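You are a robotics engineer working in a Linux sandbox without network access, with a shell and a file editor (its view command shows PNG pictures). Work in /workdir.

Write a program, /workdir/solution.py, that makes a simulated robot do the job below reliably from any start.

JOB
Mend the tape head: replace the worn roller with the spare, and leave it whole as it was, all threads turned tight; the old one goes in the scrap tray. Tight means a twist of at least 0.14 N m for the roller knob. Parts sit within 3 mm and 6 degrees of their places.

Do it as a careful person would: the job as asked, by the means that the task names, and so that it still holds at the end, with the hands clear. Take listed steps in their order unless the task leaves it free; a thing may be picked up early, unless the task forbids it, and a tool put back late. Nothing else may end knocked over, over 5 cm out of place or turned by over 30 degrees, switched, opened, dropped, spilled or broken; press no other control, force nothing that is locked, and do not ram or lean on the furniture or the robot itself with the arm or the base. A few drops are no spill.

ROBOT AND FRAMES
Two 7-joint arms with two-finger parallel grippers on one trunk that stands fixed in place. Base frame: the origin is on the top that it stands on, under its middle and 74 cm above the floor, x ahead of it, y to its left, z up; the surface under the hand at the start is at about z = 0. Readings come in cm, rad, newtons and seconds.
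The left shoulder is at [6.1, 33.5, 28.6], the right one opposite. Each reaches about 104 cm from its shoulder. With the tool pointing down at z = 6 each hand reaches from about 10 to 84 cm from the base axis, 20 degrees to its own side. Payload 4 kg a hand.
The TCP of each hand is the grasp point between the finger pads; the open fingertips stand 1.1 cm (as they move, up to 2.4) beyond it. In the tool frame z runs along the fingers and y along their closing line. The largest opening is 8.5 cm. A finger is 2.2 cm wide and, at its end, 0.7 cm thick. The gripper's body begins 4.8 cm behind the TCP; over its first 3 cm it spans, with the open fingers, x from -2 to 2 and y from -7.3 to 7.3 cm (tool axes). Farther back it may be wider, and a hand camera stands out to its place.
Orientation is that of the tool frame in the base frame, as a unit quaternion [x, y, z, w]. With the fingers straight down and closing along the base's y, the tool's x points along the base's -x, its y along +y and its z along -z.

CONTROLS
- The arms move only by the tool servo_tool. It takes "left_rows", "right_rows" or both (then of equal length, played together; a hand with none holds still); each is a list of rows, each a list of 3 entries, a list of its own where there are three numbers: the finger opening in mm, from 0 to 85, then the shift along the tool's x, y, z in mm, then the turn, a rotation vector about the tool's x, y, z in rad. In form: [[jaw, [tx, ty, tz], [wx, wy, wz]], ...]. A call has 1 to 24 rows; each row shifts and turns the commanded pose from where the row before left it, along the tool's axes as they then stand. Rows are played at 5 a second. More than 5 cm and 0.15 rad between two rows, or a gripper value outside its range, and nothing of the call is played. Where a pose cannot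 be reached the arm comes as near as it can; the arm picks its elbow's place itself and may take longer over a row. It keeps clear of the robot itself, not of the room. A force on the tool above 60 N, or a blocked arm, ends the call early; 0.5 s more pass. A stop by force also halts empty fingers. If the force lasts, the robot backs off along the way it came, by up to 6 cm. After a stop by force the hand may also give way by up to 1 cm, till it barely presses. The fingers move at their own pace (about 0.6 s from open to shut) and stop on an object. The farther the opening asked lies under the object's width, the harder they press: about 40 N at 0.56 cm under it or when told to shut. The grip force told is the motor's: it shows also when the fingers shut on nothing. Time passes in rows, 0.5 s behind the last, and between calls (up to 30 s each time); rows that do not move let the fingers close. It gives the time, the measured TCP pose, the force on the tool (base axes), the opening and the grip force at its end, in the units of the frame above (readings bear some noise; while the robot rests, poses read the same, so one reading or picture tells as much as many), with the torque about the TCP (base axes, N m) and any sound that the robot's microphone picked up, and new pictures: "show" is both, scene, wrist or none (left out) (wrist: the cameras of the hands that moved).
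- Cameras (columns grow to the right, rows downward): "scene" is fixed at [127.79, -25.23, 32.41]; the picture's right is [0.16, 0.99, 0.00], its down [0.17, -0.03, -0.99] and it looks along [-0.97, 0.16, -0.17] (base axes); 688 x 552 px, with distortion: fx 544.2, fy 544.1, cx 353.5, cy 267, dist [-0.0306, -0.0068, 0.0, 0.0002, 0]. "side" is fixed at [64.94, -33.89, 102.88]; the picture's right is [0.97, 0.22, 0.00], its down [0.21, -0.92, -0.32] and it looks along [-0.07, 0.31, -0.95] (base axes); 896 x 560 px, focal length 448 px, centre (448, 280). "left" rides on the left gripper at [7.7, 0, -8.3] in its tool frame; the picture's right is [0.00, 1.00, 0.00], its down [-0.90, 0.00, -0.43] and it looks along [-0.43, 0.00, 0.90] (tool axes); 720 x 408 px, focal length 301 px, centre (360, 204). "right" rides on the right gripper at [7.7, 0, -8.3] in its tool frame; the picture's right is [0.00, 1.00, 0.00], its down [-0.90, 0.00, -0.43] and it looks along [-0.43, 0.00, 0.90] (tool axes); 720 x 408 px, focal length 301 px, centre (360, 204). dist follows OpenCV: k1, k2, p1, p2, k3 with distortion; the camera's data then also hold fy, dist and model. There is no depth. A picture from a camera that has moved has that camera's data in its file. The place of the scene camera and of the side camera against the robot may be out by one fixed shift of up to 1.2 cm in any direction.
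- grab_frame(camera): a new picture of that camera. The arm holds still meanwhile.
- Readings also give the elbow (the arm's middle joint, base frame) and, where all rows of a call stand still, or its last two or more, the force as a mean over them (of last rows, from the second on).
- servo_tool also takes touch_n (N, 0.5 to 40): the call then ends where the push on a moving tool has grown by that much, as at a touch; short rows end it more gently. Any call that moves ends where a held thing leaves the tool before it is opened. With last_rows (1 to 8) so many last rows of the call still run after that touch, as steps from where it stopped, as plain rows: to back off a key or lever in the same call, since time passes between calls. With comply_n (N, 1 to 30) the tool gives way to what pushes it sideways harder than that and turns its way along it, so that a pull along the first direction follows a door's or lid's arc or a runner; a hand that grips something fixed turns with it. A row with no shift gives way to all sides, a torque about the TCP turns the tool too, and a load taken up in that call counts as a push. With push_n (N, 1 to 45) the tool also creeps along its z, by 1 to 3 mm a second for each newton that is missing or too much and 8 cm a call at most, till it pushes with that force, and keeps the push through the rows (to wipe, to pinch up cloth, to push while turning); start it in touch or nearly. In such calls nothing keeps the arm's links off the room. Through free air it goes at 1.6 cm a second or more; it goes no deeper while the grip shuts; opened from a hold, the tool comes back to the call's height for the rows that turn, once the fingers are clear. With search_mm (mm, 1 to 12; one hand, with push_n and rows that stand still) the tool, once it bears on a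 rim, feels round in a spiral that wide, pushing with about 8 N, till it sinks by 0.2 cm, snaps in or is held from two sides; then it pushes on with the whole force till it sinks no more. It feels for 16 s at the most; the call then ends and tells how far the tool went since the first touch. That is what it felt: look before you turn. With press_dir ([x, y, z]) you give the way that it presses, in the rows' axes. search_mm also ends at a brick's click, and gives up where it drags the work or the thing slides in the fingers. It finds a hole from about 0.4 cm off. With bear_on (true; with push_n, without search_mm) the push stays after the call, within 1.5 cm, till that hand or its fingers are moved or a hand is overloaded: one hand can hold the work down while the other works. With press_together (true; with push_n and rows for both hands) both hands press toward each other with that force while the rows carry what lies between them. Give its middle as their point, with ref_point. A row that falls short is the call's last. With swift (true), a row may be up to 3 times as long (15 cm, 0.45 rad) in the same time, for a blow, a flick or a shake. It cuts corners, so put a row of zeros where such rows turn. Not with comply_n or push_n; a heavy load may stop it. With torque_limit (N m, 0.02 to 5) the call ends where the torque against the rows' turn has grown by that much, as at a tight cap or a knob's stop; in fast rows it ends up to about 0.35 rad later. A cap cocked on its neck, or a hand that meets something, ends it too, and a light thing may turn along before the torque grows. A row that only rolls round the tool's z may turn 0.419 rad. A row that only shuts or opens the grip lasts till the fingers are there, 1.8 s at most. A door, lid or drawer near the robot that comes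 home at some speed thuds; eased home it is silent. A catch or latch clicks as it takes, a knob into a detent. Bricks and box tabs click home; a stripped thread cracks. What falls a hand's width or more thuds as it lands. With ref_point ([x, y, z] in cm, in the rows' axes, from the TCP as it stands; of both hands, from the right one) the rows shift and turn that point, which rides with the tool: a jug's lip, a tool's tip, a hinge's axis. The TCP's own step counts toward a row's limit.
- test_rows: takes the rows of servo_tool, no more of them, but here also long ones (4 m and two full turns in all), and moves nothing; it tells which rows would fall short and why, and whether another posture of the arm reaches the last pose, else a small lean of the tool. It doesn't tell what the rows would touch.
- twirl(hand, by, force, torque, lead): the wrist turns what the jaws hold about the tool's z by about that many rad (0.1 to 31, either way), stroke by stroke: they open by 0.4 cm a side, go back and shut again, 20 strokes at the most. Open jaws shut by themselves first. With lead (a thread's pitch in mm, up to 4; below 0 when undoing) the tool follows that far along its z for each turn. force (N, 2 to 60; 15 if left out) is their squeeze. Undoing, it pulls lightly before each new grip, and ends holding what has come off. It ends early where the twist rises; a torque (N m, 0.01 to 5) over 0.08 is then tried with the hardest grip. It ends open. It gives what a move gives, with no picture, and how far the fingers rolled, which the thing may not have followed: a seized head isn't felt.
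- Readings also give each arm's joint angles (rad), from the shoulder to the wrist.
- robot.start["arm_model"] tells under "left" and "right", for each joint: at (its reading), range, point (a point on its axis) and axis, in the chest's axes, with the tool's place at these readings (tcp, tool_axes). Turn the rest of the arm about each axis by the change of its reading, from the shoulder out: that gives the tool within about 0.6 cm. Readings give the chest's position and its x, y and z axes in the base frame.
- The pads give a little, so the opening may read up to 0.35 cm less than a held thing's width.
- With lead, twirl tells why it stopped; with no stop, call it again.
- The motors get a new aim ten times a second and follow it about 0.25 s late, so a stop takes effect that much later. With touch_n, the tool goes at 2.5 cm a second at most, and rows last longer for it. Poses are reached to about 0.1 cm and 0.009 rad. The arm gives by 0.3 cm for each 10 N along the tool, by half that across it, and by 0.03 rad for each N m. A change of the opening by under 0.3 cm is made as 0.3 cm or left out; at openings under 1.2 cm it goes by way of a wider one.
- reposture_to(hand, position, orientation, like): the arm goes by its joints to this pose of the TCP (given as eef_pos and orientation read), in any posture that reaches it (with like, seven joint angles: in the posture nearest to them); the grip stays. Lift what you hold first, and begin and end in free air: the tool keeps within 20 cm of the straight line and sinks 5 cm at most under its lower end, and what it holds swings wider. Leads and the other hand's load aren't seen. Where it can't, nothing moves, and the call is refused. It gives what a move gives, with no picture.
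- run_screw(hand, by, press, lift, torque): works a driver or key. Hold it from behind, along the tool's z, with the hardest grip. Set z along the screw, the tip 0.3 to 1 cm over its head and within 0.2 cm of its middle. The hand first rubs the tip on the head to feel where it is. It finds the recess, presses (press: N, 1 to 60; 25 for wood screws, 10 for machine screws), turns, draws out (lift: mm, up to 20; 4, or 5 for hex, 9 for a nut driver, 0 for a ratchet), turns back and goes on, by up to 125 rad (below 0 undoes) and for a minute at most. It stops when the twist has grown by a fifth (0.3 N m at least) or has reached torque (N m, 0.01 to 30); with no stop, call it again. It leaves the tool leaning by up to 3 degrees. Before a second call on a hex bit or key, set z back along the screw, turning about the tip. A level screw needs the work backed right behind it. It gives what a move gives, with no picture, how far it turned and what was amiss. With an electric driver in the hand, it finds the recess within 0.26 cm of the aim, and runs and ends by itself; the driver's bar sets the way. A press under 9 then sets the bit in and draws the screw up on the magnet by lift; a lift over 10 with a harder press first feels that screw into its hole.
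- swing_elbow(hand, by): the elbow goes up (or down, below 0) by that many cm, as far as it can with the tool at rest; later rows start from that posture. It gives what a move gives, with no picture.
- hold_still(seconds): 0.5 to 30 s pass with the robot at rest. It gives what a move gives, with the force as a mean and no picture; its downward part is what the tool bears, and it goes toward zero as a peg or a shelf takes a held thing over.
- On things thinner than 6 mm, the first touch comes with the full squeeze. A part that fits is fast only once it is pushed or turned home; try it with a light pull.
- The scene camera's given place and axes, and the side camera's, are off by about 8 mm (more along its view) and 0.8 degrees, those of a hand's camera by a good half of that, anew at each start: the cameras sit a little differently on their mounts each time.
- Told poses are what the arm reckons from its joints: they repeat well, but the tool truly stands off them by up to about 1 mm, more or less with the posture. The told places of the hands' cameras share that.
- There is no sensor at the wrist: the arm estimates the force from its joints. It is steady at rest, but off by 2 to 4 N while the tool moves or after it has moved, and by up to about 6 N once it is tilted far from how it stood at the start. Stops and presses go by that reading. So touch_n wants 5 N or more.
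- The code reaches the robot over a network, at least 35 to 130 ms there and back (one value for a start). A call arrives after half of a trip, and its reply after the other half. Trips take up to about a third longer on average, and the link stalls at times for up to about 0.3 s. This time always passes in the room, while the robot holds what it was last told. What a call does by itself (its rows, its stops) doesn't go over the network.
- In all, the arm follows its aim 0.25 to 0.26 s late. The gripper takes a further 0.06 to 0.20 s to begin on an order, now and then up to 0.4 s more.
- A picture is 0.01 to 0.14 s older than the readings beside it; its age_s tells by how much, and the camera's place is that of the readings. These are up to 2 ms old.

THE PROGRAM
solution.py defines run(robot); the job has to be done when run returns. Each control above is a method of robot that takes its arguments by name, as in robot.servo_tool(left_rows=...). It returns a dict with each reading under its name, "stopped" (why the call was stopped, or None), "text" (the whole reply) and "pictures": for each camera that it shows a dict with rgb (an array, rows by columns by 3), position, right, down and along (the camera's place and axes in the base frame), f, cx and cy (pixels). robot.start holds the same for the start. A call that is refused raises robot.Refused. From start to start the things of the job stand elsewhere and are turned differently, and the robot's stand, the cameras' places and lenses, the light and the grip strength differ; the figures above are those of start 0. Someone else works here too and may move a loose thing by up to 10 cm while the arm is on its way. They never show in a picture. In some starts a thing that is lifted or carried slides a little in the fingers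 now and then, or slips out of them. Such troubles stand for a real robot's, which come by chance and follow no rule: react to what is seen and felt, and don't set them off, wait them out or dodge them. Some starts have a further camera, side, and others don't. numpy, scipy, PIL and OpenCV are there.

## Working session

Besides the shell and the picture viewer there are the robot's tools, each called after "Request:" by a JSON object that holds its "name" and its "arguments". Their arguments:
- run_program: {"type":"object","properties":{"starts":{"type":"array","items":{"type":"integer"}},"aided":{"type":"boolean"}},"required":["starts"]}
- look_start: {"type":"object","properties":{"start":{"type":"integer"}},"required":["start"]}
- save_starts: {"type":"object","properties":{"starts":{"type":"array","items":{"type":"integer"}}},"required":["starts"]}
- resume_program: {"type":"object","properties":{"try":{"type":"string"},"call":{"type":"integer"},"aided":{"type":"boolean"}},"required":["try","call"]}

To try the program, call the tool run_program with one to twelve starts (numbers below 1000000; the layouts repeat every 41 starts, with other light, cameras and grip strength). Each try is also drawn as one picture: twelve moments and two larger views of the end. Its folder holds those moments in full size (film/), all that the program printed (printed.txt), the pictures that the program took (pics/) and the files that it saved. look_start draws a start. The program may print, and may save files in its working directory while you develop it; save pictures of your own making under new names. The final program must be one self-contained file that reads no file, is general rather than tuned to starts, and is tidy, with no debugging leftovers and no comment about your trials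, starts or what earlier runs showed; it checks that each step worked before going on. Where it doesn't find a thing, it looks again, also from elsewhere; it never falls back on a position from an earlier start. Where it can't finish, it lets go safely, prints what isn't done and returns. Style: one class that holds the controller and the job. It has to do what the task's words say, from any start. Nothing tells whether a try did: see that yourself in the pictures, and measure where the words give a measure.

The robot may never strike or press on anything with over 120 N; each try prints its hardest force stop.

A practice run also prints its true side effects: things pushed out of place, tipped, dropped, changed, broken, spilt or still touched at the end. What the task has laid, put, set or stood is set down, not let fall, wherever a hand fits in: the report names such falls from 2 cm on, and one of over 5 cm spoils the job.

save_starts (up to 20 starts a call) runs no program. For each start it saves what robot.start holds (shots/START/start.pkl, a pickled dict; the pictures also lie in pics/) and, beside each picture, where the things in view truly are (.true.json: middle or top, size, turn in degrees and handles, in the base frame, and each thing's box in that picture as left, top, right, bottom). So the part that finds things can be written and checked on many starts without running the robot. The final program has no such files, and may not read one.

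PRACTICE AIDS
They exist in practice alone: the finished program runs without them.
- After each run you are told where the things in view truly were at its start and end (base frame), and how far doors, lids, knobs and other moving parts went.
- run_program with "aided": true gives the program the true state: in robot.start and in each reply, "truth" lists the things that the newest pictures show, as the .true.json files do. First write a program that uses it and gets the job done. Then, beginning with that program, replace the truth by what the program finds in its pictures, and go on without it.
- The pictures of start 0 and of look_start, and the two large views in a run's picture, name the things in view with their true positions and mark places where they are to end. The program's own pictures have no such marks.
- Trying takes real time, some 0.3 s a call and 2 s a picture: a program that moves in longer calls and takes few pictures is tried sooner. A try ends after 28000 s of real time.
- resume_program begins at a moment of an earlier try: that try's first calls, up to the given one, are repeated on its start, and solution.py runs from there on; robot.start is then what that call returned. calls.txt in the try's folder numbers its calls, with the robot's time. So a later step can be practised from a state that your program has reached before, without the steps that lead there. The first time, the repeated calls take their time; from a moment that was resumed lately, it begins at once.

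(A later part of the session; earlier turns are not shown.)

```bash
cd /workdir && sed -n 800,1140p main.py; cat mk.sh; cat dev/spy.py; cat dev/drop.py
```

```text
        fit = min((least_squares(misfit, np.r_[middle, heading, tip], loss="soft_l1", max_nfev=30)
                   for heading in AROUND[:24:6] for tip in (0.3, 1.5)), key=lambda fit: fit.cost)
        if np.median(np.abs(fit.fun[:-8])) > 3:
            return None
        top, axis = unpack(fit.x)
        pose = SimpleNamespace(top=top, axis=axis)
        return max(pose, self.turned_over(pose, body), key=hub_shows if name == "knob" else lambda way: way.axis[2])

    # ---------------------------------------------------------------- the camera

    def look(self):
        picture = self.robot.grab_frame(camera=self.hand)["pictures"][self.hand]
        hue, sat, val = cv2.split(cv2.cvtColor(cv2.GaussianBlur(picture["rgb"], (0, 0), 0.8), cv2.COLOR_RGB2HSV))
        orange = (hue >= 7) & (hue <= 21) & (sat > 115) & ((val > 170) | (val + 1.4 * sat > 395))
        masks = {"mat": (hue >= 96) & (hue <= 112) & (sat > 110) & (val > 35),
                 "red": ((hue <= 6) | (hue >= 172)) & (sat > 120) & (val > 70),
                 "pale": (sat < 110) & (val > 90),
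                 "dark": (sat < 130) & (val < 130),
                 "knob": (hue >= 42) & (hue <= 85) & (sat > 80) & (val > 30),
                 "brass": (hue >= 10) & (hue <= 35) & (sat > 90) & (val > 40),
                 "spare": orange,
                 "worn roller": (hue >= 5) & (hue <= 20) & (sat > 90) & (val > 15) & (val < 160) & ~orange}
        view = SimpleNamespace(rgb=np.float32(picture["rgb"]), f=picture["f"],
                               centre=np.array([picture["cx"], picture["cy"]]),
                               masks={name: np.uint8(mask) for name, mask in masks.items()},
                               told_at=np.array(picture["position"]),
                               told_axes=np.array([picture["right"], picture["down"], picture["along"]]).T)
        return self.mounted(view, self.mount_error[self.hand])

    @staticmethod
    def mounted(view, error):
        """The view with its camera shifted and turned from the told pose by the mount's error."""
        return SimpleNamespace(**{**vars(view), "at": view.told_at + view.told_axes @ error[:3],
                                  "axes": view.told_axes @ Rotation.from_rotvec(error[3:]).as_matrix()})

    @staticmethod
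    def project(view, points):
        local = (points - view.at) @ view.axes
        return view.centre + view.f * local[..., :2] / np.maximum(local[..., 2:], 1e-3)

    @staticmethod
    def cast(view, pixel, height):
        ray = view.axes @ np.r_[(pixel - view.centre) / view.f, 1]
        return view.at + ray * (height - view.at[2]) / min(ray[2], -1e-3)

    def sample(self, view, colour, points):
        """Whether the points show in a colour."""
        mask = np.pad(view.masks[colour], 1)
        pixels = np.clip(np.round(self.project(view, points)) + 1, 0, np.array(mask.shape[::-1]) - 1).astype(int)
        return mask[pixels[..., 1], pixels[..., 0]] > 0

    def scan(self, turns):
        for turn in turns:
            for reach, bearing, lean in LOOKOUTS:
                self.travel(self.lookout(reach, bearing), turn, lean)
                yield self.look()

    # ---------------------------------------------------------------- geometry

    @staticmethod
    def level(points, height):
        """The points with their z set to a height."""
        return np.insert(np.asarray(points, float)[..., :2], 2, height, axis=-1)

    @staticmethod
    def wrap(angle):
        return (angle + np.pi) % (2 * np.pi) - np.pi

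    @staticmethod
    def spokes(axis, angles):
        """Unit vectors square to an axis."""
        first = np.cross(axis, np.eye(3)[np.argmin(np.abs(axis))])
        first /= np.linalg.norm(first)
        return np.outer(np.cos(angles), first) + np.outer(np.sin(angles), np.cross(axis, first))

    @staticmethod
    def middle(name, pose):
        return pose.top - pose.axis * PARTS[name].length / 2

    @staticmethod
    def turned_over(pose, length):
        return SimpleNamespace(top=pose.top - length * pose.axis, axis=-pose.axis)

    def outline(self, name, top, axis):
        spokes = self.spokes(axis, AROUND)
        return np.vstack([top - depth * axis + radius * spokes for depth, radius in PARTS[name].outline])

    def on_head(self, point, axle=None, wiper=None):
        """A point of the tape head in the base frame."""
        if axle is None:
            axle, wiper = self.axle, self.wiper
        along = (wiper - axle) / np.linalg.norm(wiper - axle)
        return axle + np.array(point) @ [along, np.cross(UP, along), UP]

    def shoulder(self, hand=None):
        joints = self.robot.start["arm_model"][hand or self.hand]["point"]
        return np.r_[joints[0][:2], joints[1][2]] + self.robot.start["chest position"]

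    def bearing(self, place):
        offset = place - self.shoulder()
        return np.arctan2(offset[1], offset[0])

    def lookout(self, reach, inward):
        bearing = inward if self.hand == "right" else -inward
        return self.level(self.shoulder()[:2] + reach * np.array([np.cos(bearing), np.sin(bearing)]), HIGH)

    def attitude(self, place, turn, lean):
        """Tool axes. Unturned, the camera is on the side away from the shoulder; a lean swings the fingers to its side."""
        return Rotation.from_euler("ZY", [self.bearing(place) + turn, -lean]).as_matrix() * (1, -1, -1)

    # ---------------------------------------------------------------- planning

    def obstacles(self, ignore=None, axle=True, slack=0.3):
        """All that stands on the table; a loose part may be up to slack from where it was seen."""
        things = list(self.fixtures)
        things += [(*place[:2], PARTS[name].width / 2 + slack, place[2] + PARTS[name].length / 2)
                   for name, place in self.places.items()
                   if name != ignore and np.linalg.norm((place - self.axle)[:2]) > 1]
        if axle and self.axle is not None:
            things.append((*self.axle[:2], 2.0, KNOB_TOP))
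        if self.tray:
            spokes = self.spokes(UP, AROUND)
            rim = spokes / np.abs(spokes[:, :2]).max(1, keepdims=True) * (TRAY_LENGTH / 2, TRAY_WIDTH / 2, 0)
            things += [(x, y, 0.6, TRAY_RIM) for x, y, _ in self.tray.centre + rim @ self.tray.axes.T]
        return np.array(things)

    def arm(self, place, axes):
        """Elbow, wrist and strain (0 at ease, 1 or more past the joints' limits), with the elbow up."""
        shoulder, wrist = self.shoulder(), place - WRIST * axes[:, 2]
        span = np.linalg.norm(wrist - shoulder)
        line = (wrist - shoulder) / span
        side = np.cross(UP, line)
        side /= np.linalg.norm(side)
        run = min((UPPER_ARM ** 2 - FOREARM ** 2 + span ** 2) / (2 * span), UPPER_ARM)
        elbow = shoulder + run * line + np.sqrt(UPPER_ARM ** 2 - run ** 2) * np.cross(line, side)
        forearm = (wrist - elbow) / np.linalg.norm(wrist - elbow)
        hinge = np.cross(forearm, axes[:, 2]) + 1e-3 * side
        hinge *= np.copysign(1 / np.linalg.norm(hinge), hinge @ side)
        bend, roll = np.arccos(np.clip([forearm @ axes[:, 2], -hinge @ axes[:, 1]], -1, 1))
        return elbow, wrist, max(0, (span - 70.5) / 2.8, (28.5 - span) / 3.5, (bend - 1.8) / 0.2, (roll - 2.3) / 0.3)

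    def clearance(self, place, axes, opening, things, load):
        """The least distance of fingers, hand, forearm and load from the obstacles and the table."""
        spheres = [(x, side * (y + opening / 20), z, radius) for x, y, z, radius in FINGER for side in (1, -1)] + list(HAND)
        if load and self.held:
            part = PARTS[self.held.name]
            middle, radius = self.middle(self.held.name, self.held), np.hypot(part.width, part.length) / 2
            spheres += [(*(middle - sag * axes[2]), radius) for sag in (0, SLIDE)]
        spheres = np.array(spheres)
        elbow, wrist, _ = self.arm(place, axes)
        centres = np.vstack([place + spheres[:, :3] @ axes.T, np.linspace(wrist, elbow, 5)[1:]])
        radii = np.r_[spheres[:, 3], [4.5] * 4]
        aside = np.linalg.norm(centres[:, None, :2] - things[:, :2], axis=2) - things[:, 2]
        above = centres[:, 2:] - things[:, 3]
        gaps = np.where((aside > 0) & (above > 0), np.hypot(aside, above), np.maximum(aside, above)).min(1)
        return (np.minimum(gaps, centres[:, 2] + (radii < 1)) - radii).min()

    def stance(self, place, opening=None, turns=TURNS, leans=LEANS, lean=0.0, depth=0.0,
               ignore=None, axle=True, load=True, needed=True):
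        """The turn and lean (near the one asked for) with the most room for the TCP depth short of a place."""
        things, opening = self.obstacles(ignore, axle), opening or self.jaw
        best = SimpleNamespace(score=-np.inf, room=-np.inf)
        for tilt in sorted({lean, *leans} if len(leans) > 1 else leans, key=lambda tilt: abs(tilt - lean)):
            cost = abs(tilt - lean) + 0.4 * (abs(tilt - lean) > 0.01)
            if best.score > 1.2 - cost:
                break
            for turn in turns:
                tcp = place - depth * self.attitude(place, turn, tilt)[:, 2]
                tcp[2] = max(tcp[2], 0.2 + FINGERTIPS * np.cos(tilt) + 1.2 * abs(np.sin(tilt)))
                axes = self.attitude(tcp, turn, tilt)
                strain = max(self.arm(tcp, axes)[2], self.arm(self.level(tcp, max(tcp[2], HOVER)), axes)[2])
                if strain < 1:
                    room = self.clearance(tcp, axes, opening, things, load)
                    failures = sum(np.exp(-np.linalg.norm(tcp - end) / 4 - 2 * np.linalg.norm(axes - turned))
                                   for end, turned in self.dead_ends)
                    score = min(room, 1.2) + 2 * min(room, 0) - cost - strain - 0.08 * abs(turn) - 2 * failures
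                    if score > best.score:
                        best = SimpleNamespace(place=tcp, turn=turn, lean=tilt, opening=opening, room=room, score=score)
        if needed and best.room < -0.6:
            raise RuntimeError(f"the hand cannot get to {np.round(place).tolist()}")
        return best

    def way(self, goal, turn, lean, via=None):
        """Poses on an arc round the shoulder, by way of a place if one is given."""
        tcp, axes = self.pose()
        shoulder = self.shoulder()
        ends = [[np.linalg.norm((place - shoulder)[:2]), self.bearing(place), place[2]] for place in (tcp, goal)]
        wound = self.reading[self.hand + "_joint angles"][6] * (1 if self.hand == "right" else -1)
        ends[0] += [wound + self.wrap(np.arctan2(axes[0, 1], -axes[1, 1]) - ends[0][1] - wound),
                    np.arctan2(axes[2, 0], -axes[2, 2])]
        ends[1] += [turn, lean]
        if via is not None:
            ends.insert(1, [np.linalg.norm((via - shoulder)[:2]), self.bearing(via), max(tcp[2], goal[2]), 0.0, 0.0])
        poses = []
        for first, last in zip(ends, ends[1:]):
            change = np.abs(np.subtract(last, first))
            length = np.linalg.norm(change[:3] * (1, max(first[0], last[0]), 1))
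            count = int(max(length / 3, (change[1] + change[3] + change[4]) / 0.12)) + 2
            for radius, bearing, z, turned, leant in np.linspace(first, last, count):
                place = self.level(shoulder[:2] + radius * np.array([np.cos(bearing), np.sin(bearing)]), z)
                poses.append((place, self.attitude(place, turned, leant)))
        return poses

    def lifted(self, poses, things):
        """The poses raised just clear of the obstacles, and the room left. A load is kept low."""
        def room(place, axes):
            return min(self.clearance(place, axes, self.jaw, things, True), ROOM)

        heights = []
        for place, axes in poses:
            lowest = max(min(poses[0][0][2], poses[-1][0][2]) if self.held else place[2], LOW)
            options = []
            for height in np.arange(lowest, max(lowest, HIGH) + 1, 1.0):
                options.append((round(room(self.level(place, height), axes), 1), -height))
                if options[-1][0] >= ROOM:
                    break
            heights.append(-max(options)[1])
        apart = np.abs(np.subtract.outer(*[np.arange(len(poses))] * 2))
        heights = (np.array(heights) - 3 * np.maximum(apart - 1, 0)).max(1)
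        poses = [(self.level(place, height), axes) for (place, axes), height in zip(poses, heights)]
        return poses, min(room(*pose) for pose in poses)

    def in_reach(self, poses):
        rows = self.rows(poses[::-(len(poses) // 24 + 1)][::-1])
        return "fall short" not in self.robot.test_rows(**rows)["text"]

    # ---------------------------------------------------------------- moving

    def hover(self, place, height=HOVER):
        """Points the fingers at a place from some way off, if there is room for that."""
        stance = self.stance(self.level(place, 2.0), depth=height - 2.0, needed=False)
        if stance.room < 0.5:
            return False
        self.travel(stance.place, stance.turn, stance.lean)
        return True

    def travel(self, goal, turn, lean):
        """Goes by the shortest way that is clear and that the arm can follow."""
        things = self.obstacles(slack=10.0)
        ways = []
        for via in (None, *(self.lookout(*detour) for detour in DETOURS)):
            poses, room = self.lifted(self.way(goal, turn, lean, via), things)
            poses = self.line(self.pose(), poses[0], 2.0) + poses[1:] + self.line(poses[-1], (goal, poses[-1][1]), 2.0)
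            if self.in_reach(poses):
                ways.append((room - 0.02 * len(poses), poses))
                if room > ROOM - 0.3:
                    break
        if not ways:
            self.dead_ends += [poses[-1]] * 2
            raise RuntimeError("the arm cannot follow any way there")
        self.follow(max(ways, key=lambda way: way[0])[1])
        self.raise_elbow()

    def raise_elbow(self):
        """Keeps the elbow near the top of its circle, where the planning takes it to be."""
        sag = self.arm(*self.pose())[0][2] - self.reading[self.hand + "_elbow"][2]
        if sag > 8:
            with suppress(self.robot.Refused):
                self.act("swing_elbow", hand=self.hand, by=float(sag - 2))

    def unfold(self):
        """Brings the raised arm to its side, into the posture from which all later moves are planned."""
        place = self.lookout(38, -0.95)
        self.act("reposture_to", hand=self.hand, position=place.tolist(),
                 orientation=Rotation.from_matrix(self.attitude(place, 0.0, 0.0)).as_quat().tolist(),
                 like=[-0.95, 0.2, 0.0, 1.3, 0.0, 1.6, 0.0])

    def unwind(self):
        """Rights the arm if a far lean has left its forearm rolled over."""
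        for bearing in (-0.95, -0.6, -0.25, -0.6, -0.95):
            if abs(self.reading[self.hand + "_joint angles"][4]) > 1.9:
                self.travel(self.lookout(38, bearing), 0.0, 0.0)
                with suppress(self.robot.Refused):
                    self.unfold()

    @staticmethod
    def line(start, end, step):
        turn = Rotation.from_matrix(start[1].T @ end[1]).as_rotvec()
        count = int(max(np.linalg.norm(end[0] - start[0]) / step, np.linalg.norm(turn) / 0.12)) + 1
        return [(start[0] + share * (end[0] - start[0]), start[1] @ Rotation.from_rotvec(share * turn).as_matrix())
                for share in np.arange(1, count + 1) / count]

    def move(self, place, axes=None, step=3.0, **options):
        """Goes in a straight line; with touch_n, tells whether a touch stopped it."""
        start = self.pose()
        return self.follow(self.line(start, (place, start[1] if axes is None else axes), step), **options)

    def settle(self, place, axes):
        for _ in range(2):
            if np.linalg.norm(self.pose()[0] - place) < 0.09:
                break
            self.move(place, axes)

    def rows(self, poses):
        """The rows that lead from the measured pose through these poses, keyed for this hand."""
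        starts = [self.pose()] + poses
        return {self.hand + "_rows": [[self.jaw, (10 * (place - tcp) @ axes).tolist(),
                                       Rotation.from_matrix(axes.T @ turned).as_rotvec().tolist()]
                                      for (tcp, axes), (place, turned) in zip(starts, poses)]}

    def follow(self, poses, **options):
        for first in range(0, len(poses), 24):
            batch = poses[first:first + 24]
            stopped = self.act("servo_tool", **self.rows(batch), **options)
            tcp, axes = batch[-1]
            if stopped and "touch_n" in options:
                return True
            if stopped:
                raise RuntimeError(stopped)
            if np.linalg.norm(self.pose()[0] - tcp) > 1.5 or np.trace(axes.T @ self.pose()[1]) < 2.99:
                raise RuntimeError("the arm falls short")
        return False

    def play(self, rolls, **options):
        """Rows that stay in place and roll about the tool's z."""
        self.act("servo_tool", **{self.hand + "_rows": [[self.jaw, [0, 0, 0], [0, 0, roll]] for roll in rolls]}, **options)

    def set_jaw(self, opening):
        if opening != self.jaw or abs(10 * self.gap() - opening) > 3:
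            self.jaw = float(opening)
            self.play([0.0, 0.0])

    def act(self, control, **arguments):
        self.reading = getattr(self.robot, control)(**arguments)
        return self.reading["stopped"]

    def pose(self):
        return (np.array(self.reading[self.hand + "_eef_pos"]),
                Rotation.from_quat(self.reading[self.hand + "_orientation"]).as_matrix())


def run(robot):
    TapeHeadRepair(robot).run()
#!/bin/sh
cd /workdir
if [ "$1" = dev ]; then cat main.py dev/spy.py $2 > solution.py; else cp main.py solution.py; fi
python3 -m py_compile solution.py


import sys as _sys, pickle as _pk, traceback as _tb, builtins as _bi
_LOG = open('log.txt', 'w')
_SAID = set()
def _log(*a):
    _bi.print(*a, file=_LOG); _LOG.flush()
def print(*a):
    _log('##', *a)
    if a[0] not in _SAID and 'dropped' not in a[0]: _SAID.add(a[0]); _bi.print(str(a[0])[:70])
def _r(v, n=2):
    if isinstance(v, SimpleNamespace): return {k: _r(x, n) for k, x in vars(v).items() if k not in ('axes',)}
    if isinstance(v, (np.ndarray, list, tuple)):
        try: return np.round(np.array(v, float), n).tolist()
        except Exception: return [_r(x, n) for x in v]
    return round(float(v), n) if isinstance(v, (float, np.floating)) else v
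def _stack():
    f = _sys._getframe(2); out = []
    while f:
        if 'self' in f.f_locals and isinstance(f.f_locals['self'], TapeHeadRepair) and f.f_code.co_name not in ('act', 'follow', 'attempt', 'run', 'w', '<genexpr>', 'play', 'sab'): out.append(f.f_code.co_name)
        f = f.f_back
    return '>'.join(out[::-1])
class Spy:
    def __init__(s, r): s.r = r; s.start = r.start; s.Refused = r.Refused; s.n = 0; s.job = None
    def __getattr__(s, name):
        def call(**kw):
            s.n += 1; st = _stack()
            try: o = getattr(s.r, name)(**kw)
            except s.Refused as e: _log(s.n, st, name, 'REFUSED', e); raise
            h = s.job.hand
            if name == 'test_rows':
                if 'short' in o['text']: _log(s.n, st, o['text'][:150])
            elif name == 'grab_frame':
                p = dict(o['pictures'][h]); tr = [(t['name'][:6], t['centre'], t.get('tilt'), t.get('yaw')) for t in o.get('truth') or [] if 'centre' in t and t['name'][:4] in ('roll', 'spar', 'worn') and (s.job.wiper is None or np.hypot(*(np.array(t['centre'])-s.job.wiper)[:2]) > 1.5)]
                p['rgb'] = cv2.imencode('.png', p['rgb'])[1]
                _pk.dump({'pic': p, 'pose': s.job.pose(), 'truth': o.get('truth'), 'hand': h, 'mount': s.job.mount_error[h], 'stack': st}, open(f'v{s.n:03d}.pkl', 'wb'))
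                _log(s.n, st, str(tr).replace(', ', ',').replace("'", ''))
            else:
                k = {a: (len(b) if a.endswith('rows') else b) for a, b in kw.items() if a not in ('hand', 'position', 'orientation', 'like', 'press_dir')}
                ex = ' | '.join(l for l in o['text'].split('\n') if not l.startswith(('left', 'right', 'chest', 't:', 'stopped')))[:200]
                q = o[h+'_joint angles']
                _log(s.n, st, name[:5], *[f'{a[:5]}={b}' for a, b in k.items()], f"t{o['t']:.0f} p{o[h+'_eef_pos']} F{o[h+'_wrist_force']} Tz{o[h+'_torque'][2]} g{o[h+'_finger_gap']}/{o[h+'_finger_force']} q{_r([q[2], q[4], q[5], q[6], s.job.arm(np.array(o[h+'_eef_pos']), Rotation.from_quat(o[h+'_orientation']).as_matrix())[0][2]-o[h+'_elbow'][2]], 1)}".replace(', ', ','), ('STOP ' + o['stopped'][:70]) if o['stopped'] else '', ex)
            return o
        return call
def _wrap(name):
    f = getattr(TapeHeadRepair, name)
    def w(self, *a, **k):
        v = f(self, *a, **k)
        if v is not None or name in ('find_end', 'fit_outline'):
            if name != 'stance' or k.get('needed', True) or ('depth' in k and 'ignore' not in k): _log('     ', name, str(_r(v)).replace(', ', ',').replace("'", ''))
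        return v
    w.__name__ = name
    setattr(TapeHeadRepair, name, w)
for _n in ('find_end', 'fit_outline', 'stance', 'grasp_stance', 'find_head', 'find_tray', 'has_moved', 'snug_knob'): _wrap(_n)
def run(robot):
    s = Spy(robot); s.job = TapeHeadRepair(s)
    try: (globals().get('dev_run') or TapeHeadRepair.run)(s.job)
    except Exception: _log(_tb.format_exc()); _bi.print(_tb.format_exc()[-500:])
    _log('axle', _r(s.job.axle), 'mount', _r(s.job.mount_error[s.job.hand], 3))
    _pk.dump({k: v for k, v in vars(s.job).items() if k not in ('robot', 'reading') and not callable(v)}, open('state.pk', 'wb'))
# practice harness: opens the fingers at random moments of a carry
def dev_run(j):
    rng = np.random.default_rng(int(abs(j.reading['left_eef_pos'][0]*1000 + j.reading['right_eef_pos'][1]*77777)) + SEED)
    plan = dict(PLAN); follow = j.follow
    def sab(poses, **o):
        st = _stack(); step = st.split('>')[0]
        if j.held and not o and plan.get(step, 0) > 0 and st.endswith('travel') and len(poses) > 3:
            plan[step] -= 1
            k = int(rng.integers(1, len(poses)+1)); follow(poses[:k])
            _log('## DROP', j.held.name, _r(j.pose()[0]), k, len(poses))
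            jaw = j.jaw; j.act('servo_tool', **{j.hand+'_rows': [[jaw+16, (rng.normal(0, 4, 3)*(1,1,0)).tolist(), np.clip(rng.normal(0, .04, 3), -.07, .07).tolist()]]*3}); j.jaw = 0; j.set_jaw(jaw)
            raise RuntimeError('dropped')
        return follow(poses, **o)
    j.follow = sab
    j.run()
SEED = 5
PLAN = {'fit_spare': 2}
```

```bash
cd /workdir && ls runs | tail -30; grep -n "##" runs/025_start137/log.txt | head -40; cat lg.py; cat rp.py; cat ctx.py
```

```text
023_start57
023_start60
023_start61
023_start64
023_start65
023_start71
023_start74
023_start77
024_start101
024_start102
024_start108
024_start111
024_start116
024_start119
024_start121
024_start82
024_start85
024_start88
024_start90
024_start97
025_start101
025_start123
025_start126
025_start132
025_start137
025_start140
025_start145
025_start148
025_start153
025_start85
127:## fit_spare: the arm falls short
136:## fit_spare: the arm cannot follow any way there
141:## fit_spare: the arm falls short
159:## fit_spare: the arm falls short
166:## fit_spare: the arm falls short
182:## fit_spare: the arm falls short
190:## fit_spare: the arm falls short
206:## fit_spare: the arm falls short
214:## fit_spare: the arm falls short
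230:## fit_spare: the arm falls short
238:## fit_spare: the arm falls short
272:## DROP spare [61.22, -1.21, 16.93] 13 19
275:## fit_spare: dropped
276:## Not done: fit the spare; screw the knob tight.
"""python3 lg.py RUNDIR FROM TO [name]: compact log; name keeps only that part's truth"""
import sys,re
d,a,b=sys.argv[1],int(sys.argv[2]),int(sys.argv[3]); nm=sys.argv[4] if len(sys.argv)>4 else None
n=0
for l in open(f'runs/{d}/log.txt'):
    m=re.match(r'(\d+) (\S*) (.*)',l)
    if m:
        n=int(m[1]); st='>'.join(m[2].split('>')[-2:]); r=m[3]
        if 'settle' in m[2] and 'STOP' not in r: continue
        if st.endswith('look') and nm: r=' '.join(x for x in re.findall(r'\([^)]*\)',r) if x.startswith('('+nm))
        r=re.sub(r'servo (left_|right)=','r',r); r=re.sub(r'stopped in row (\d+) \(\w+ hand\): ',r'\1 ',r)
        if '-q' not in sys.argv: r=re.sub(r' q\[[^]]*\]','',r)
        l=f'{n} {st} {r}'
    if a<=n<=b: print(l.rstrip()[:190].replace('      ','  '))
"""replay helpers"""
import pickle, cv2, numpy as np, importlib, main
from main import *
class Fake:
    Refused=KeyError
    def __init__(s, start): s.start=start
    def grab_frame(s, camera): return {'pictures':{camera:s.pic}}
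def job(run):
    st=int(run.split('start')[1])
    try: start=pickle.load(open(f'shots/{st}/start.pkl','rb'))
    except Exception: start=pickle.load(open(f'shots/{st%41}/start.pkl','rb'))
    j=TapeHeadRepair(Fake(start))
    try: vars(j).update(pickle.load(open(f'runs/{run}/state.pk','rb')))
    except Exception as e: print('no state',e)
    return j
def view(j, run, n):
    d=pickle.load(open(f'runs/{run}/v{n:03d}.pkl','rb'))
    p=dict(d['pic']); p['rgb']=cv2.imdecode(p['rgb'],1)
    j.robot.pic=p; j.hand=d['hand']; j.mount_error[j.hand]=d['mount']
    j.reading={j.hand+'_eef_pos':d['pose'][0], j.hand+'_orientation':Rotation.from_matrix(d['pose'][1]).as_quat()}
    return j.look(), d
def truth(d, name):
    return [t for t in d['truth'] or [] if t['name'].startswith(name) and 'centre' in t]
"""python3 ctx.py RUN [k-th trouble] [lines before] [part]: the log just before a printed trouble"""
import sys,subprocess
run=sys.argv[1]; k=int(sys.argv[2]) if len(sys.argv)>2 else 0; n=int(sys.argv[3]) if len(sys.argv)>3 else 8
L=subprocess.run(['python3','lg.py',run,'0','9999']+sys.argv[4:],capture_output=True,text=True).stdout.split('\n')
i=[i for i,l in enumerate(L) if l.startswith('##')][k]
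print('==',run); print('\n'.join(L[max(0,i-n):i+1]))
```

```bash
cd /workdir && sed -n 108,170p runs/025_start137/log.txt | cut -c1-260; ls runs/025_start137/ runs/025_start137/film | head -70
```

```text
      stance {place: [22.83,-4.72,14.0],turn: 0.0,lean: 0.0,opening: 85.0,room: 6.54,score: 1.2}
115 scrap_worn_roller>locate>inspect>hover>travel servo right=5 t375 p[22.89,-4.7,13.93] F[-0.1,-0.5,0.1] Tz-0.09 g8.49/0.1 q[-0.3,0.2,0.7,-0.2,0.2]  
116 scrap_worn_roller>locate>inspect>look [(spare,[68.6,6.1,2.5],0,-130.0),(roller,[57.1,-21.9,0.9],0,-153.0),(worn r,[25.9,-7.0,2.9],0,37.0)]
      stance {place: [29.16,-9.61,14.0],turn: 0.0,lean: 0.0,opening: 85.0,room: 6.54,score: 1.2}
118 scrap_worn_roller>locate>inspect>hover>travel servo right=5 t377 p[29.14,-9.65,13.96] F[-1.5,0.6,0.0] Tz-0.31 g8.49/0.2 q[-0.3,0.1,0.7,-0.1,0.2]  
119 scrap_worn_roller>locate>inspect>look [(spare,[68.6,6.1,2.5],0,-130.0),(roller,[57.1,-21.9,0.9],0,-153.0),(worn r,[25.9,-7.0,2.9],0,37.0)]
      find_end {top: [26.04,-7.12,5.35],axis: [0.0,0.0,1.0]}
      stance {place: [64.04,6.79,13.46],turn: 0.0,lean: 0.3,opening: 85.0,room: 1.2,score: 0.5}
121 fit_spare>fetch>pick>locate>inspect>hover>travel servo right=18 t382 p[64.04,6.76,13.55] F[0.0,1.8,0.2] Tz-0.25 g8.49/0.1 q[-0.1,0.2,0.9,-0.1,0.2]  
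122 fit_spare>fetch>pick>locate>inspect>look [(spare,[68.6,6.1,2.5],0,-130.0),(roller,[57.1,-21.9,0.9],0,-153.0),(worn r,[25.9,-7.0,2.9],0,37.0)]
      stance {place: [69.02,0.83,13.76],turn: 0.0,lean: 0.2,opening: 85.0,room: 2.81,score: 0.6}
124 fit_spare>fetch>pick>locate>inspect>hover>travel servo right=7 t385 p[69.08,0.82,13.76] F[-0.4,0.7,-0.1] Tz-0.24 g8.49/0.0 q[-0.1,0.1,1.1,-0.0,0.2]  
125 fit_spare>fetch>pick>locate>inspect>look [(spare,[68.6,6.1,2.5],0,-130.0),(roller,[57.1,-21.9,0.9],0,-153.0),(worn r,[25.9,-7.0,2.9],0,37.0)]
      find_end {top: [68.71,5.83,5.04],axis: [0.0,0.0,1.0]}
      grasp_stance [{place: [68.71,5.83,3.54],turn: -0.6,lean: 0.2,opening: 56.0,room: 0.49,score: -0.17},4.0]
126 fit_spare>fetch>pick>set_jaw servo right=2 t389 p[69.06,0.85,13.77] F[-0.5,0.8,0.1] Tz-0.24 g5.61/0.1 q[-0.1,0.1,1.1,-0.1,0.2]  
127 fit_spare>fetch>pick>travel>in_reach right hand would fall short: row 7 (row 7: joint 4 at its end (1 is at the shoulder); short by 0.6 cm and 0.052 rad; another posture of the arm reache
129 fit_spare>fetch>pick>travel servo right=24 t394 p[63.32,4.44,24.88] F[-0.2,-0.1,-0.9] Tz-0.27 g5.61/0.0 q[0.0,0.1,1.4,-0.5,-0.0]  
130 fit_spare>fetch>pick>travel servo right=11 t396 p[68.15,5.63,26.44] F[-0.6,1.2,-0.7] Tz-0.39 g5.61/0.0 q[0.1,0.1,1.8,-0.6,-0.2]  
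## fit_spare: the arm falls short
131 back_off hold_ secon=1.0 t398 p[68.14,5.64,26.47] F[-0.8,1.1,-0.6] Tz-0.39 g5.61/0.1 q[0.1,0.1,1.8,-0.6,-0.6]  
132 back_off>set_jaw servo right=2 t399 p[68.14,5.64,26.46] F[-0.7,1.1,-0.6] Tz-0.39 g7.01/0.0 q[0.1,0.1,1.8,-0.6,-0.3]  
133 fit_spare>fetch>pick>locate>inspect>set_jaw servo right=2 t400 p[68.14,5.64,26.46] F[-0.7,1.1,-0.5] Tz-0.38 g8.49/0.0 q[0.1,0.1,1.8,-0.6,-0.3]  
      stance {place: [62.77,6.56,13.05],turn: 0.0,lean: 0.4,opening: 85.0,room: 1.71,score: 0.4}
134 fit_spare>fetch>pick>locate>inspect>hover>travel>in_reach right hand would fall short: row 2 (row 2: joint 4 at its end (1 is at the shoulder); short by 1.1 cm and 0.0 rad; another posture of the arm reaches 
135 fit_spare>fetch>pick>locate>inspect>hover>travel>in_reach right hand would fall short: row 1 (row 1: joint 4 at its end (1 is at the shoulder); short by 1.1 cm and 0.0 rad; another posture of the arm reaches 
136 fit_spare>fetch>pick>locate>inspect>hover>travel>in_reach right hand would fall short: row 1 (row 1: joint 4 at its end (1 is at the shoulder); short by 1.1 cm and 0.0 rad; another posture of the arm reaches 
137 fit_spare>fetch>pick>locate>inspect>hover>travel>in_reach right hand would fall short: row 2 (row 2: joint 4 at its end (1 is at the shoulder); short by 1.1 cm and 0.0 rad; another posture of the arm reaches 
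## fit_spare: the arm cannot follow any way there
138 back_off hold_ secon=1.0 t403 p[68.14,5.64,26.46] F[-0.6,1.1,-0.7] Tz-0.39 g8.49/0.1 q[0.1,0.1,1.8,-0.6,-0.3]  
      stance {place: [66.88,5.7,13.46],turn: -2.1,lean: -0.3,opening: 85.0,room: 1.97,score: 0.32}
139 fit_spare>fetch>pick>locate>inspect>hover>travel>in_reach right hand would fall short: row 2, 9 (row 2: joint 4 at its end (1 is at the shoulder); short by 1.2 cm and 0.017 rad; another posture of the arm rea
141 fit_spare>fetch>pick>locate>inspect>hover>travel servo right=24 t405 p[68.0,5.52,27.42] F[0.1,2.0,-1.8] Tz-0.45 g8.49/0.1 q[0.1,0.0,1.8,-0.6,-0.5]  
## fit_spare: the arm falls short
142 back_off hold_ secon=1.0 t407 p[67.99,5.51,27.38] F[0.2,1.9,-1.8] Tz-0.46 g8.49/0.1 q[0.1,0.0,1.8,-0.6,-0.5]  
      stance {place: [66.88,5.7,13.46],turn: -2.1,lean: -0.3,opening: 85.0,room: 1.97,score: 0.32}
143 fit_spare>fetch>pick>locate>inspect>hover>travel>in_reach right hand would fall short: row 1, 2, 8 (row 1: joint 4 at its end (1 is at the shoulder); short by 0.7 cm and 0.0 rad; another posture of the arm re
145 fit_spare>fetch>pick>locate>inspect>hover>travel servo right=24 t413 p[52.06,0.7,20.98] F[-0.2,-0.4,-0.5] Tz-0.2 g8.49/0.0 q[0.5,-0.4,1.5,-0.8,0.9]  
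146 fit_spare>fetch>pick>locate>inspect>hover>travel servo right=12 t417 p[66.86,5.77,13.48] F[-0.4,-0.9,1.4] Tz-0.13 g8.49/0.1 q[0.5,-0.8,1.4,-1.8,1.1]  
147 fit_spare>fetch>pick>locate>inspect>look [(spare,[68.6,6.1,2.5],0,-130.0),(roller,[57.1,-21.9,0.9],0,-153.0),(worn r,[25.9,-7.0,2.9],0,37.0)]
      stance {place: [70.18,0.14,13.76],turn: 0.8,lean: 0.2,opening: 85.0,room: 2.72,score: 0.49}
148 fit_spare>fetch>pick>locate>inspect>hover>travel>in_reach right hand would fall short: row 4, 5, 6, 7, 8, 9 (row 4: joint 4 at its end (1 is at the shoulder); short by 0.5 cm and 0.192 rad; another posture of
150 fit_spare>fetch>pick>locate>inspect>hover>travel servo right=24 t423 p[38.11,-5.95,13.98] F[0.6,-0.5,-2.6] Tz-0.33 g8.49/0.1 q[0.2,-0.1,0.8,0.1,0.1]  
151 fit_spare>fetch>pick>locate>inspect>hover>travel servo right=13 t426 p[70.19,-0.06,13.63] F[0.1,0.0,-0.7] Tz-0.23 g8.49/0.1 q[0.0,-0.2,1.3,0.9,0.0]  
152 fit_spare>fetch>pick>locate>inspect>look [(spare,[68.6,6.1,2.5],0,-130.0),(roller,[57.1,-21.9,0.9],0,-153.0),(worn r,[25.9,-7.0,2.9],0,37.0)]
      find_end {top: [68.67,5.84,4.92],axis: [0.0,0.0,1.0]}
      grasp_stance [{place: [68.67,5.84,3.42],turn: -0.6,lean: 0.2,opening: 56.0,room: 0.52,score: -0.17},4.0]
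153 fit_spare>fetch>pick>set_jaw servo right=2 t430 p[70.15,-0.03,13.66] F[0.0,-0.1,-0.9] Tz-0.26 g5.61/0.1 q[0.0,-0.2,1.3,0.9,0.1]  
154 fit_spare>fetch>pick>travel>in_reach right hand would fall short: row 14 (row 14: joint 4 at its end (1 is at the shoulder); short by 0.6 cm and 0.105 rad; another posture of the arm reac
156 fit_spare>fetch>pick>travel servo right=24 t436 p[63.32,4.48,24.88] F[-0.2,0.3,-1.2] Tz-0.33 g5.61/0.0 q[0.4,-0.2,1.4,-0.4,0.4]  
157 fit_spare>fetch>pick>travel servo right=11 t438 p[67.92,5.6,26.33] F[-0.6,0.2,0.0] Tz-0.21 g5.61/0.0 q[0.5,-0.3,1.8,-0.6,-0.6]  
## fit_spare: the arm falls short
158 back_off hold_ secon=1.0 t439 p[67.9,5.61,26.34] F[-0.5,0.0,-0.1] Tz-0.21 g5.61/0.1 q[0.5,-0.3,1.8,-0.6,-0.6]  
159 back_off>set_jaw servo right=2 t440 p[67.9,5.61,26.34] F[-0.6,0.1,0.0] Tz-0.22 g7.01/0.1 q[0.5,-0.3,1.8,-0.6,-0.6]  
160 fit_spare>fetch>pick>locate>inspect>set_jaw servo right=2 t442 p[67.9,5.61,26.33] F[-0.4,0.1,0.0] Tz-0.21 g8.49/0.1 q[0.5,-0.3,1.8,-0.6,-0.6]  
      stance {place: [66.84,5.7,13.46],turn: -2.1,lean: -0.3,opening: 85.0,room: 1.97,score: 0.32}
161 fit_spare>fetch>pick>locate>inspect>hover>travel>in_reach right hand would fall short: row 2, 3, 9 (row 2: joint 4 at its end (1 is at the shoulder); short by 1.2 cm and 0.0 rad; another posture of the arm re
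163 fit_spare>fetch>pick>locate>inspect>hover>travel servo right=24 t444 p[67.78,5.54,27.29] F[0.5,-0.2,-1.3] Tz-0.26 g8.49/0.0 q[0.5,-0.3,1.8,-0.6,-1.1]  
## fit_spare: the arm falls short
164 back_off hold_ secon=1.0 t445 p[67.79,5.53,27.28] F[0.6,-0.1,-1.4] Tz-0.27 g8.49/0.1 q[0.5,-0.3,1.8,-0.6,-1.1]  
      stance {place: [66.84,5.7,13.46],turn: -2.1,lean: -0.3,opening: 85.0,room: 1.97,score: 0.32}
165 fit_spare>fetch>pick>locate>inspect>hover>travel>in_reach right hand would fall short: row 1, 2, 9 (row 1: joint 4 at its end (1 is at the shoulder); short by 0.7 cm and 0.0 rad; another posture of the arm re
167 fit_spare>fetch>pick>locate>inspect>hover>travel servo right=24 t452 p[52.0,0.82,20.96] F[0.2,-1.7,-1.1] Tz-0.25 g8.49/0.1 q[0.9,-0.7,1.6,-0.6,3.8]  
runs/025_start137/:
calls.txt
film
film.png
log.txt
pics
printed.txt
solution.py
state.pk
v007.pkl
v010.pkl
v013.pkl
v016.pkl
v022.pkl
v025.pkl
v028.pkl
v031.pkl
v038.pkl
v041.pkl
v044.pkl
v047.pkl
v050.pkl
v053.pkl
v056.pkl
v075.pkl
v078.pkl
v085.pkl
v088.pkl
v091.pkl
v103.pkl
v104.pkl
v106.pkl
v112.pkl
v116.pkl
v119.pkl
v122.pkl
v125.pkl
v147.pkl
v152.pkl
v169.pkl
v174.pkl
v190.pkl
v195.pkl
v211.pkl
v216.pkl
v232.pkl
v237.pkl
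v244.pkl
v247.pkl
v253.pkl

runs/025_start137/film:
00_0s.png
01_25s.png
02_47s.png
03_61s.png
04_80s.png
05_98s.png
06_247s.png
07_342s.png
08_403s.png
09_452s.png
10_533s.png
11_614s.png
```

View /workdir/runs/025_start137/film.png

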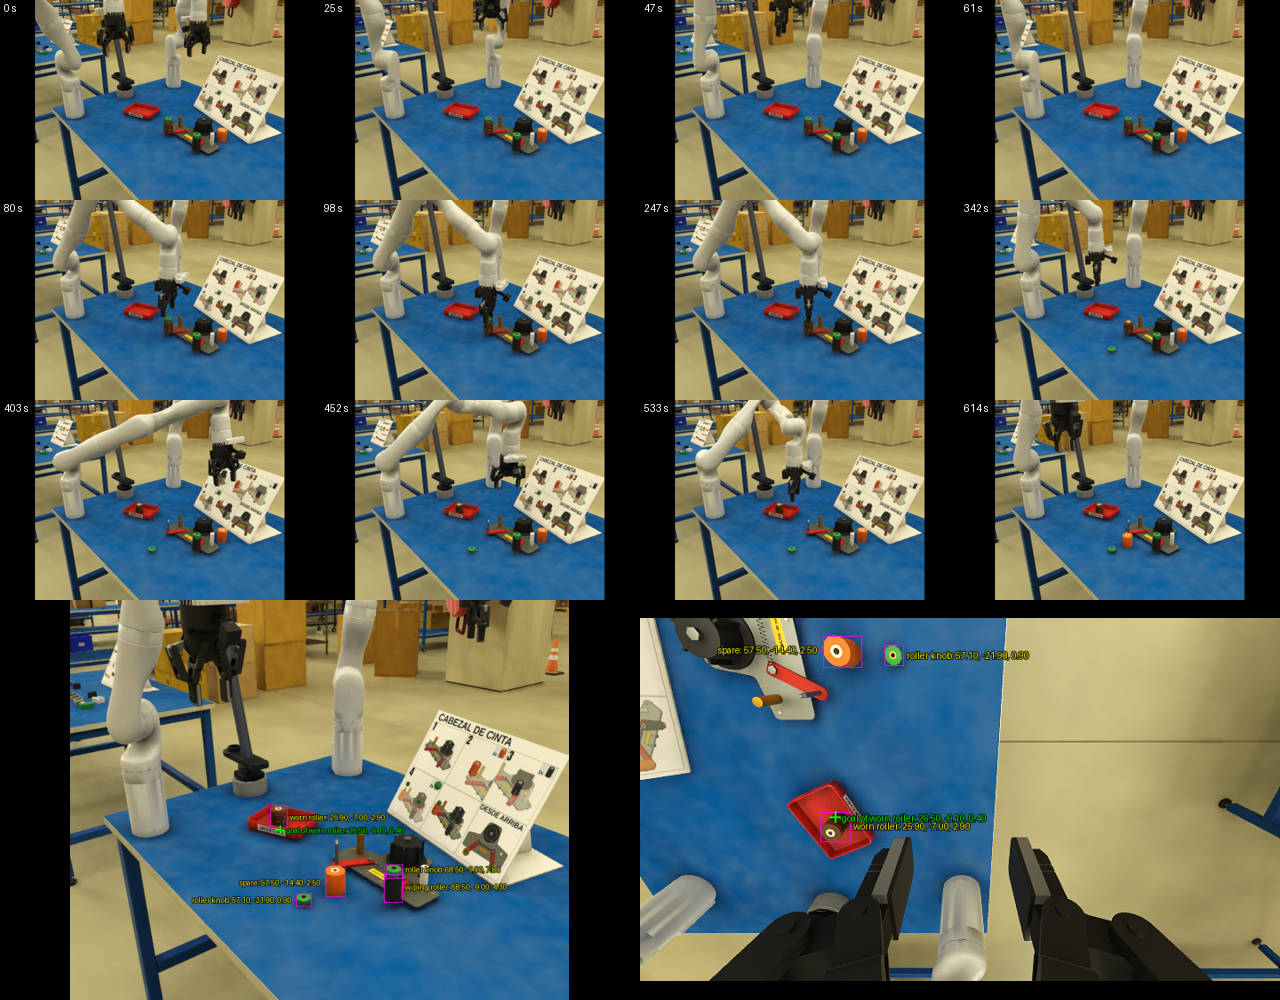

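```bash
cd /workdir && cat ed.py; grep -n "##" runs/025_start132/log.txt runs/025_start153/log.txt; python3 ctx.py 025_start132 4 22 spare | cut -c1-200;  python3 ctx.py 025_start153 4 22 spare | cut -c1-200
```

```text
class Ed:
    def __init__(s,f='main.py'): s.f=f; s.s=open(f).read()
    def rep(s,a,b,n=1):
        assert s.s.count(a)==n,(s.s.count(a),a)
        s.s=s.s.replace(a,b)
    def between(s,a,b,new):
        assert s.s.count(a)==1,(s.s.count(a),a)
        i=s.s.index(a); k=s.s.index(b,i)
        s.s=s.s[:i]+new+s.s[k:]
    def save(s): open(s.f,'w').write(s.s)
runs/025_start132/log.txt:140:## DROP spare [30.27, 0.29, 8.95] 4 17
runs/025_start132/log.txt:143:## fit_spare: dropped
runs/025_start132/log.txt:221:## DROP spare [34.53, 13.19, 7.92] 2 32
runs/025_start132/log.txt:224:## fit_spare: dropped
runs/025_start132/log.txt:303:## fit_spare: the spare does not go on the axle
runs/025_start132/log.txt:319:## fit_spare: the spare does not go on the axle
runs/025_start132/log.txt:408:## The knob held a twist of 0.39 N m.
runs/025_start132/log.txt:409:## The tape head is mended.
runs/025_start153/log.txt:140:## DROP spare [70.71, -17.35, 12.04] 11 14
runs/025_start153/log.txt:143:## fit_spare: dropped
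runs/025_start153/log.txt:184:## fit_spare: stopped in row 6 (right hand): the held thing left the tool; the commanded pose is now the measured one
runs/025_start153/log.txt:223:## fit_spare: the spare does not go on the axle
runs/025_start153/log.txt:254:## fit_spare: the spare does not go on the axle
runs/025_start153/log.txt:359:## The knob held a twist of 0.36 N m.
runs/025_start153/log.txt:360:## The tape head is mended.
== 025_start132
  has_moved False
259 pick>move r13 touch=8 t533 p[26.94,-5.8,3.52] F[-2.0,0.0,1.2] Tz0.14 g5.64/0.1
260 has_moved>look (spare,[26.9,-5.7,2.5],0,-48.0)
  has_moved False
261 lift>set_jaw r2 t534 p[26.95,-5.82,3.53] F[-2.1,0.4,0.7] Tz0.11 g4.52/0.1
262 lift>set_jaw r2 t536 p[26.96,-5.83,3.53] F[-1.7,0.9,0.8] Tz0.09 g3.87/2.2
263 lift>move r2 t537 p[26.94,-5.78,4.15] F[-0.4,1.7,-1.4] Tz-0.04 g3.87/1.6
264 squeeze>set_jaw r2 t538 p[27.02,-5.84,4.1] F[-0.5,1.6,0.3] Tz-0.03 g3.87/39.9
265 lift>move r3 t540 p[26.85,-5.82,6.63] F[0.8,0.6,-1.9] Tz-0.14 g3.87/38.8
266 measure_load>look (spare,[26.8,-5.7,5.6],0,-48.0)
  find_end {top: [26.82,-5.75,8.07],axis: [0.0,-0.01,1.0]}
  stance {place: [58.57,8.93,5.3],turn: 0.0,lean: 0.01,opening: 56.0,room: 1.39,score: 1.2}
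268 fit_spare>travel r16 t544 p[58.53,9.1,15.43] F[-0.6,1.2,0.1] Tz0.03 g3.87/38.8
269 measure_load>look (spare,[58.4,9.1,14.4],0,-10.0)
  find_end {top: [58.66,8.99,17.1],axis: [0.04,-0.02,1.0]}
270 align>move r8 touch=8 t547 p[58.45,8.96,11.48] F[-1.3,0.0,-1.1] Tz-0.03 g3.87/39.6
271 measure_load>look (spare,[58.4,9.0,10.5],2,-10.0)
  find_end {top: [58.55,8.87,13.19],axis: [0.01,-0.01,1.0]}
272 lower_to>move r24 touch=6 t552 p[58.57,8.96,7.53] F[1.2,0.7,-1.0] Tz-0.01 g3.87/39.8 STOP 22 the force on the tool changed by as muc
273 lower_to>move r14 touch=14 compl=4 t554 p[58.6,9.0,6.73] F[3.3,-0.4,-4.5] Tz-0.02 g3.87/39.8 STOP 8 the force on the tool changed by as much
274 measure_load>look (spare,[58.5,9.0,5.7],2,-10.0)
  find_end {top: [58.72,8.88,8.45],axis: [0.01,-0.01,1.0]}
## fit_spare: the spare does not go on the axle
== 025_start153
216 align>move r8 touch=8 t484 p[51.28,-9.06,11.61] F[-0.1,0.1,-0.9] Tz-0.14 g3.87/31.4
217 measure_load>look (spare,[51.4,-9.0,10.8],3,43.0)
  find_end {top: [51.47,-9.08,13.33],axis: [0.01,-0.01,1.0]}
218 align>move r1 touch=8 t485 p[51.2,-8.84,11.67] F[-0.1,0.1,-0.1] Tz-0.16 g3.87/32.1
219 measure_load>look (spare,[51.3,-8.9,10.7],3,43.0)
  find_end {top: [51.35,-8.92,13.31],axis: [0.01,-0.01,1.0]}
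220 align>move r1 touch=8 t486 p[51.31,-9.03,11.63] F[-0.9,-1.0,0.8] Tz-0.01 g3.87/32.0
221 measure_load>look (spare,[51.5,-9.0,10.7],3,43.0)
  find_end {top: [51.51,-9.06,13.28],axis: [0.01,-0.01,1.0]}
222 align>move r1 touch=8 t488 p[51.3,-9.02,11.62] F[-1.0,-1.0,0.7] Tz-0.01 g3.87/31.6
223 measure_load>look (spare,[51.4,-9.0,10.7],3,43.0)
  find_end {top: [51.5,-9.05,13.28],axis: [0.01,-0.01,1.0]}
224 align>move r1 touch=8 t489 p[51.17,-8.9,11.71] F[-0.9,-0.6,0.8] Tz-0.18 g3.87/31.7
225 measure_load>look (spare,[51.3,-8.9,10.8],3,43.0)
  find_end {top: [51.38,-8.97,13.39],axis: [0.01,-0.01,1.0]}
226 align>move r1 touch=8 t490 p[51.3,-9.0,11.53] F[-0.6,-0.5,0.8] Tz-0.1 g3.87/31.7
227 measure_load>look (spare,[51.4,-9.0,10.6],3,43.0)
  find_end {top: [51.49,-9.02,13.23],axis: [0.01,-0.01,1.0]}
228 lower_to>move r24 touch=6 t495 p[51.28,-9.0,7.63] F[-0.5,0.1,-2.1] Tz-0.09 g3.87/31.6 STOP 23 the force on the tool changed by as mu
229 lower_to>move r15 touch=14 compl=4 t497 p[51.29,-9.0,7.19] F[0.0,-0.2,-3.0] Tz-0.13 g3.87/31.5 STOP 7 the force on the tool changed by as muc
230 measure_load>look (spare,[51.5,-9.0,6.3],2,43.0)
  find_end {top: [51.54,-9.01,8.89],axis: [0.01,-0.0,1.0]}
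## fit_spare: the spare does not go on the axle
```

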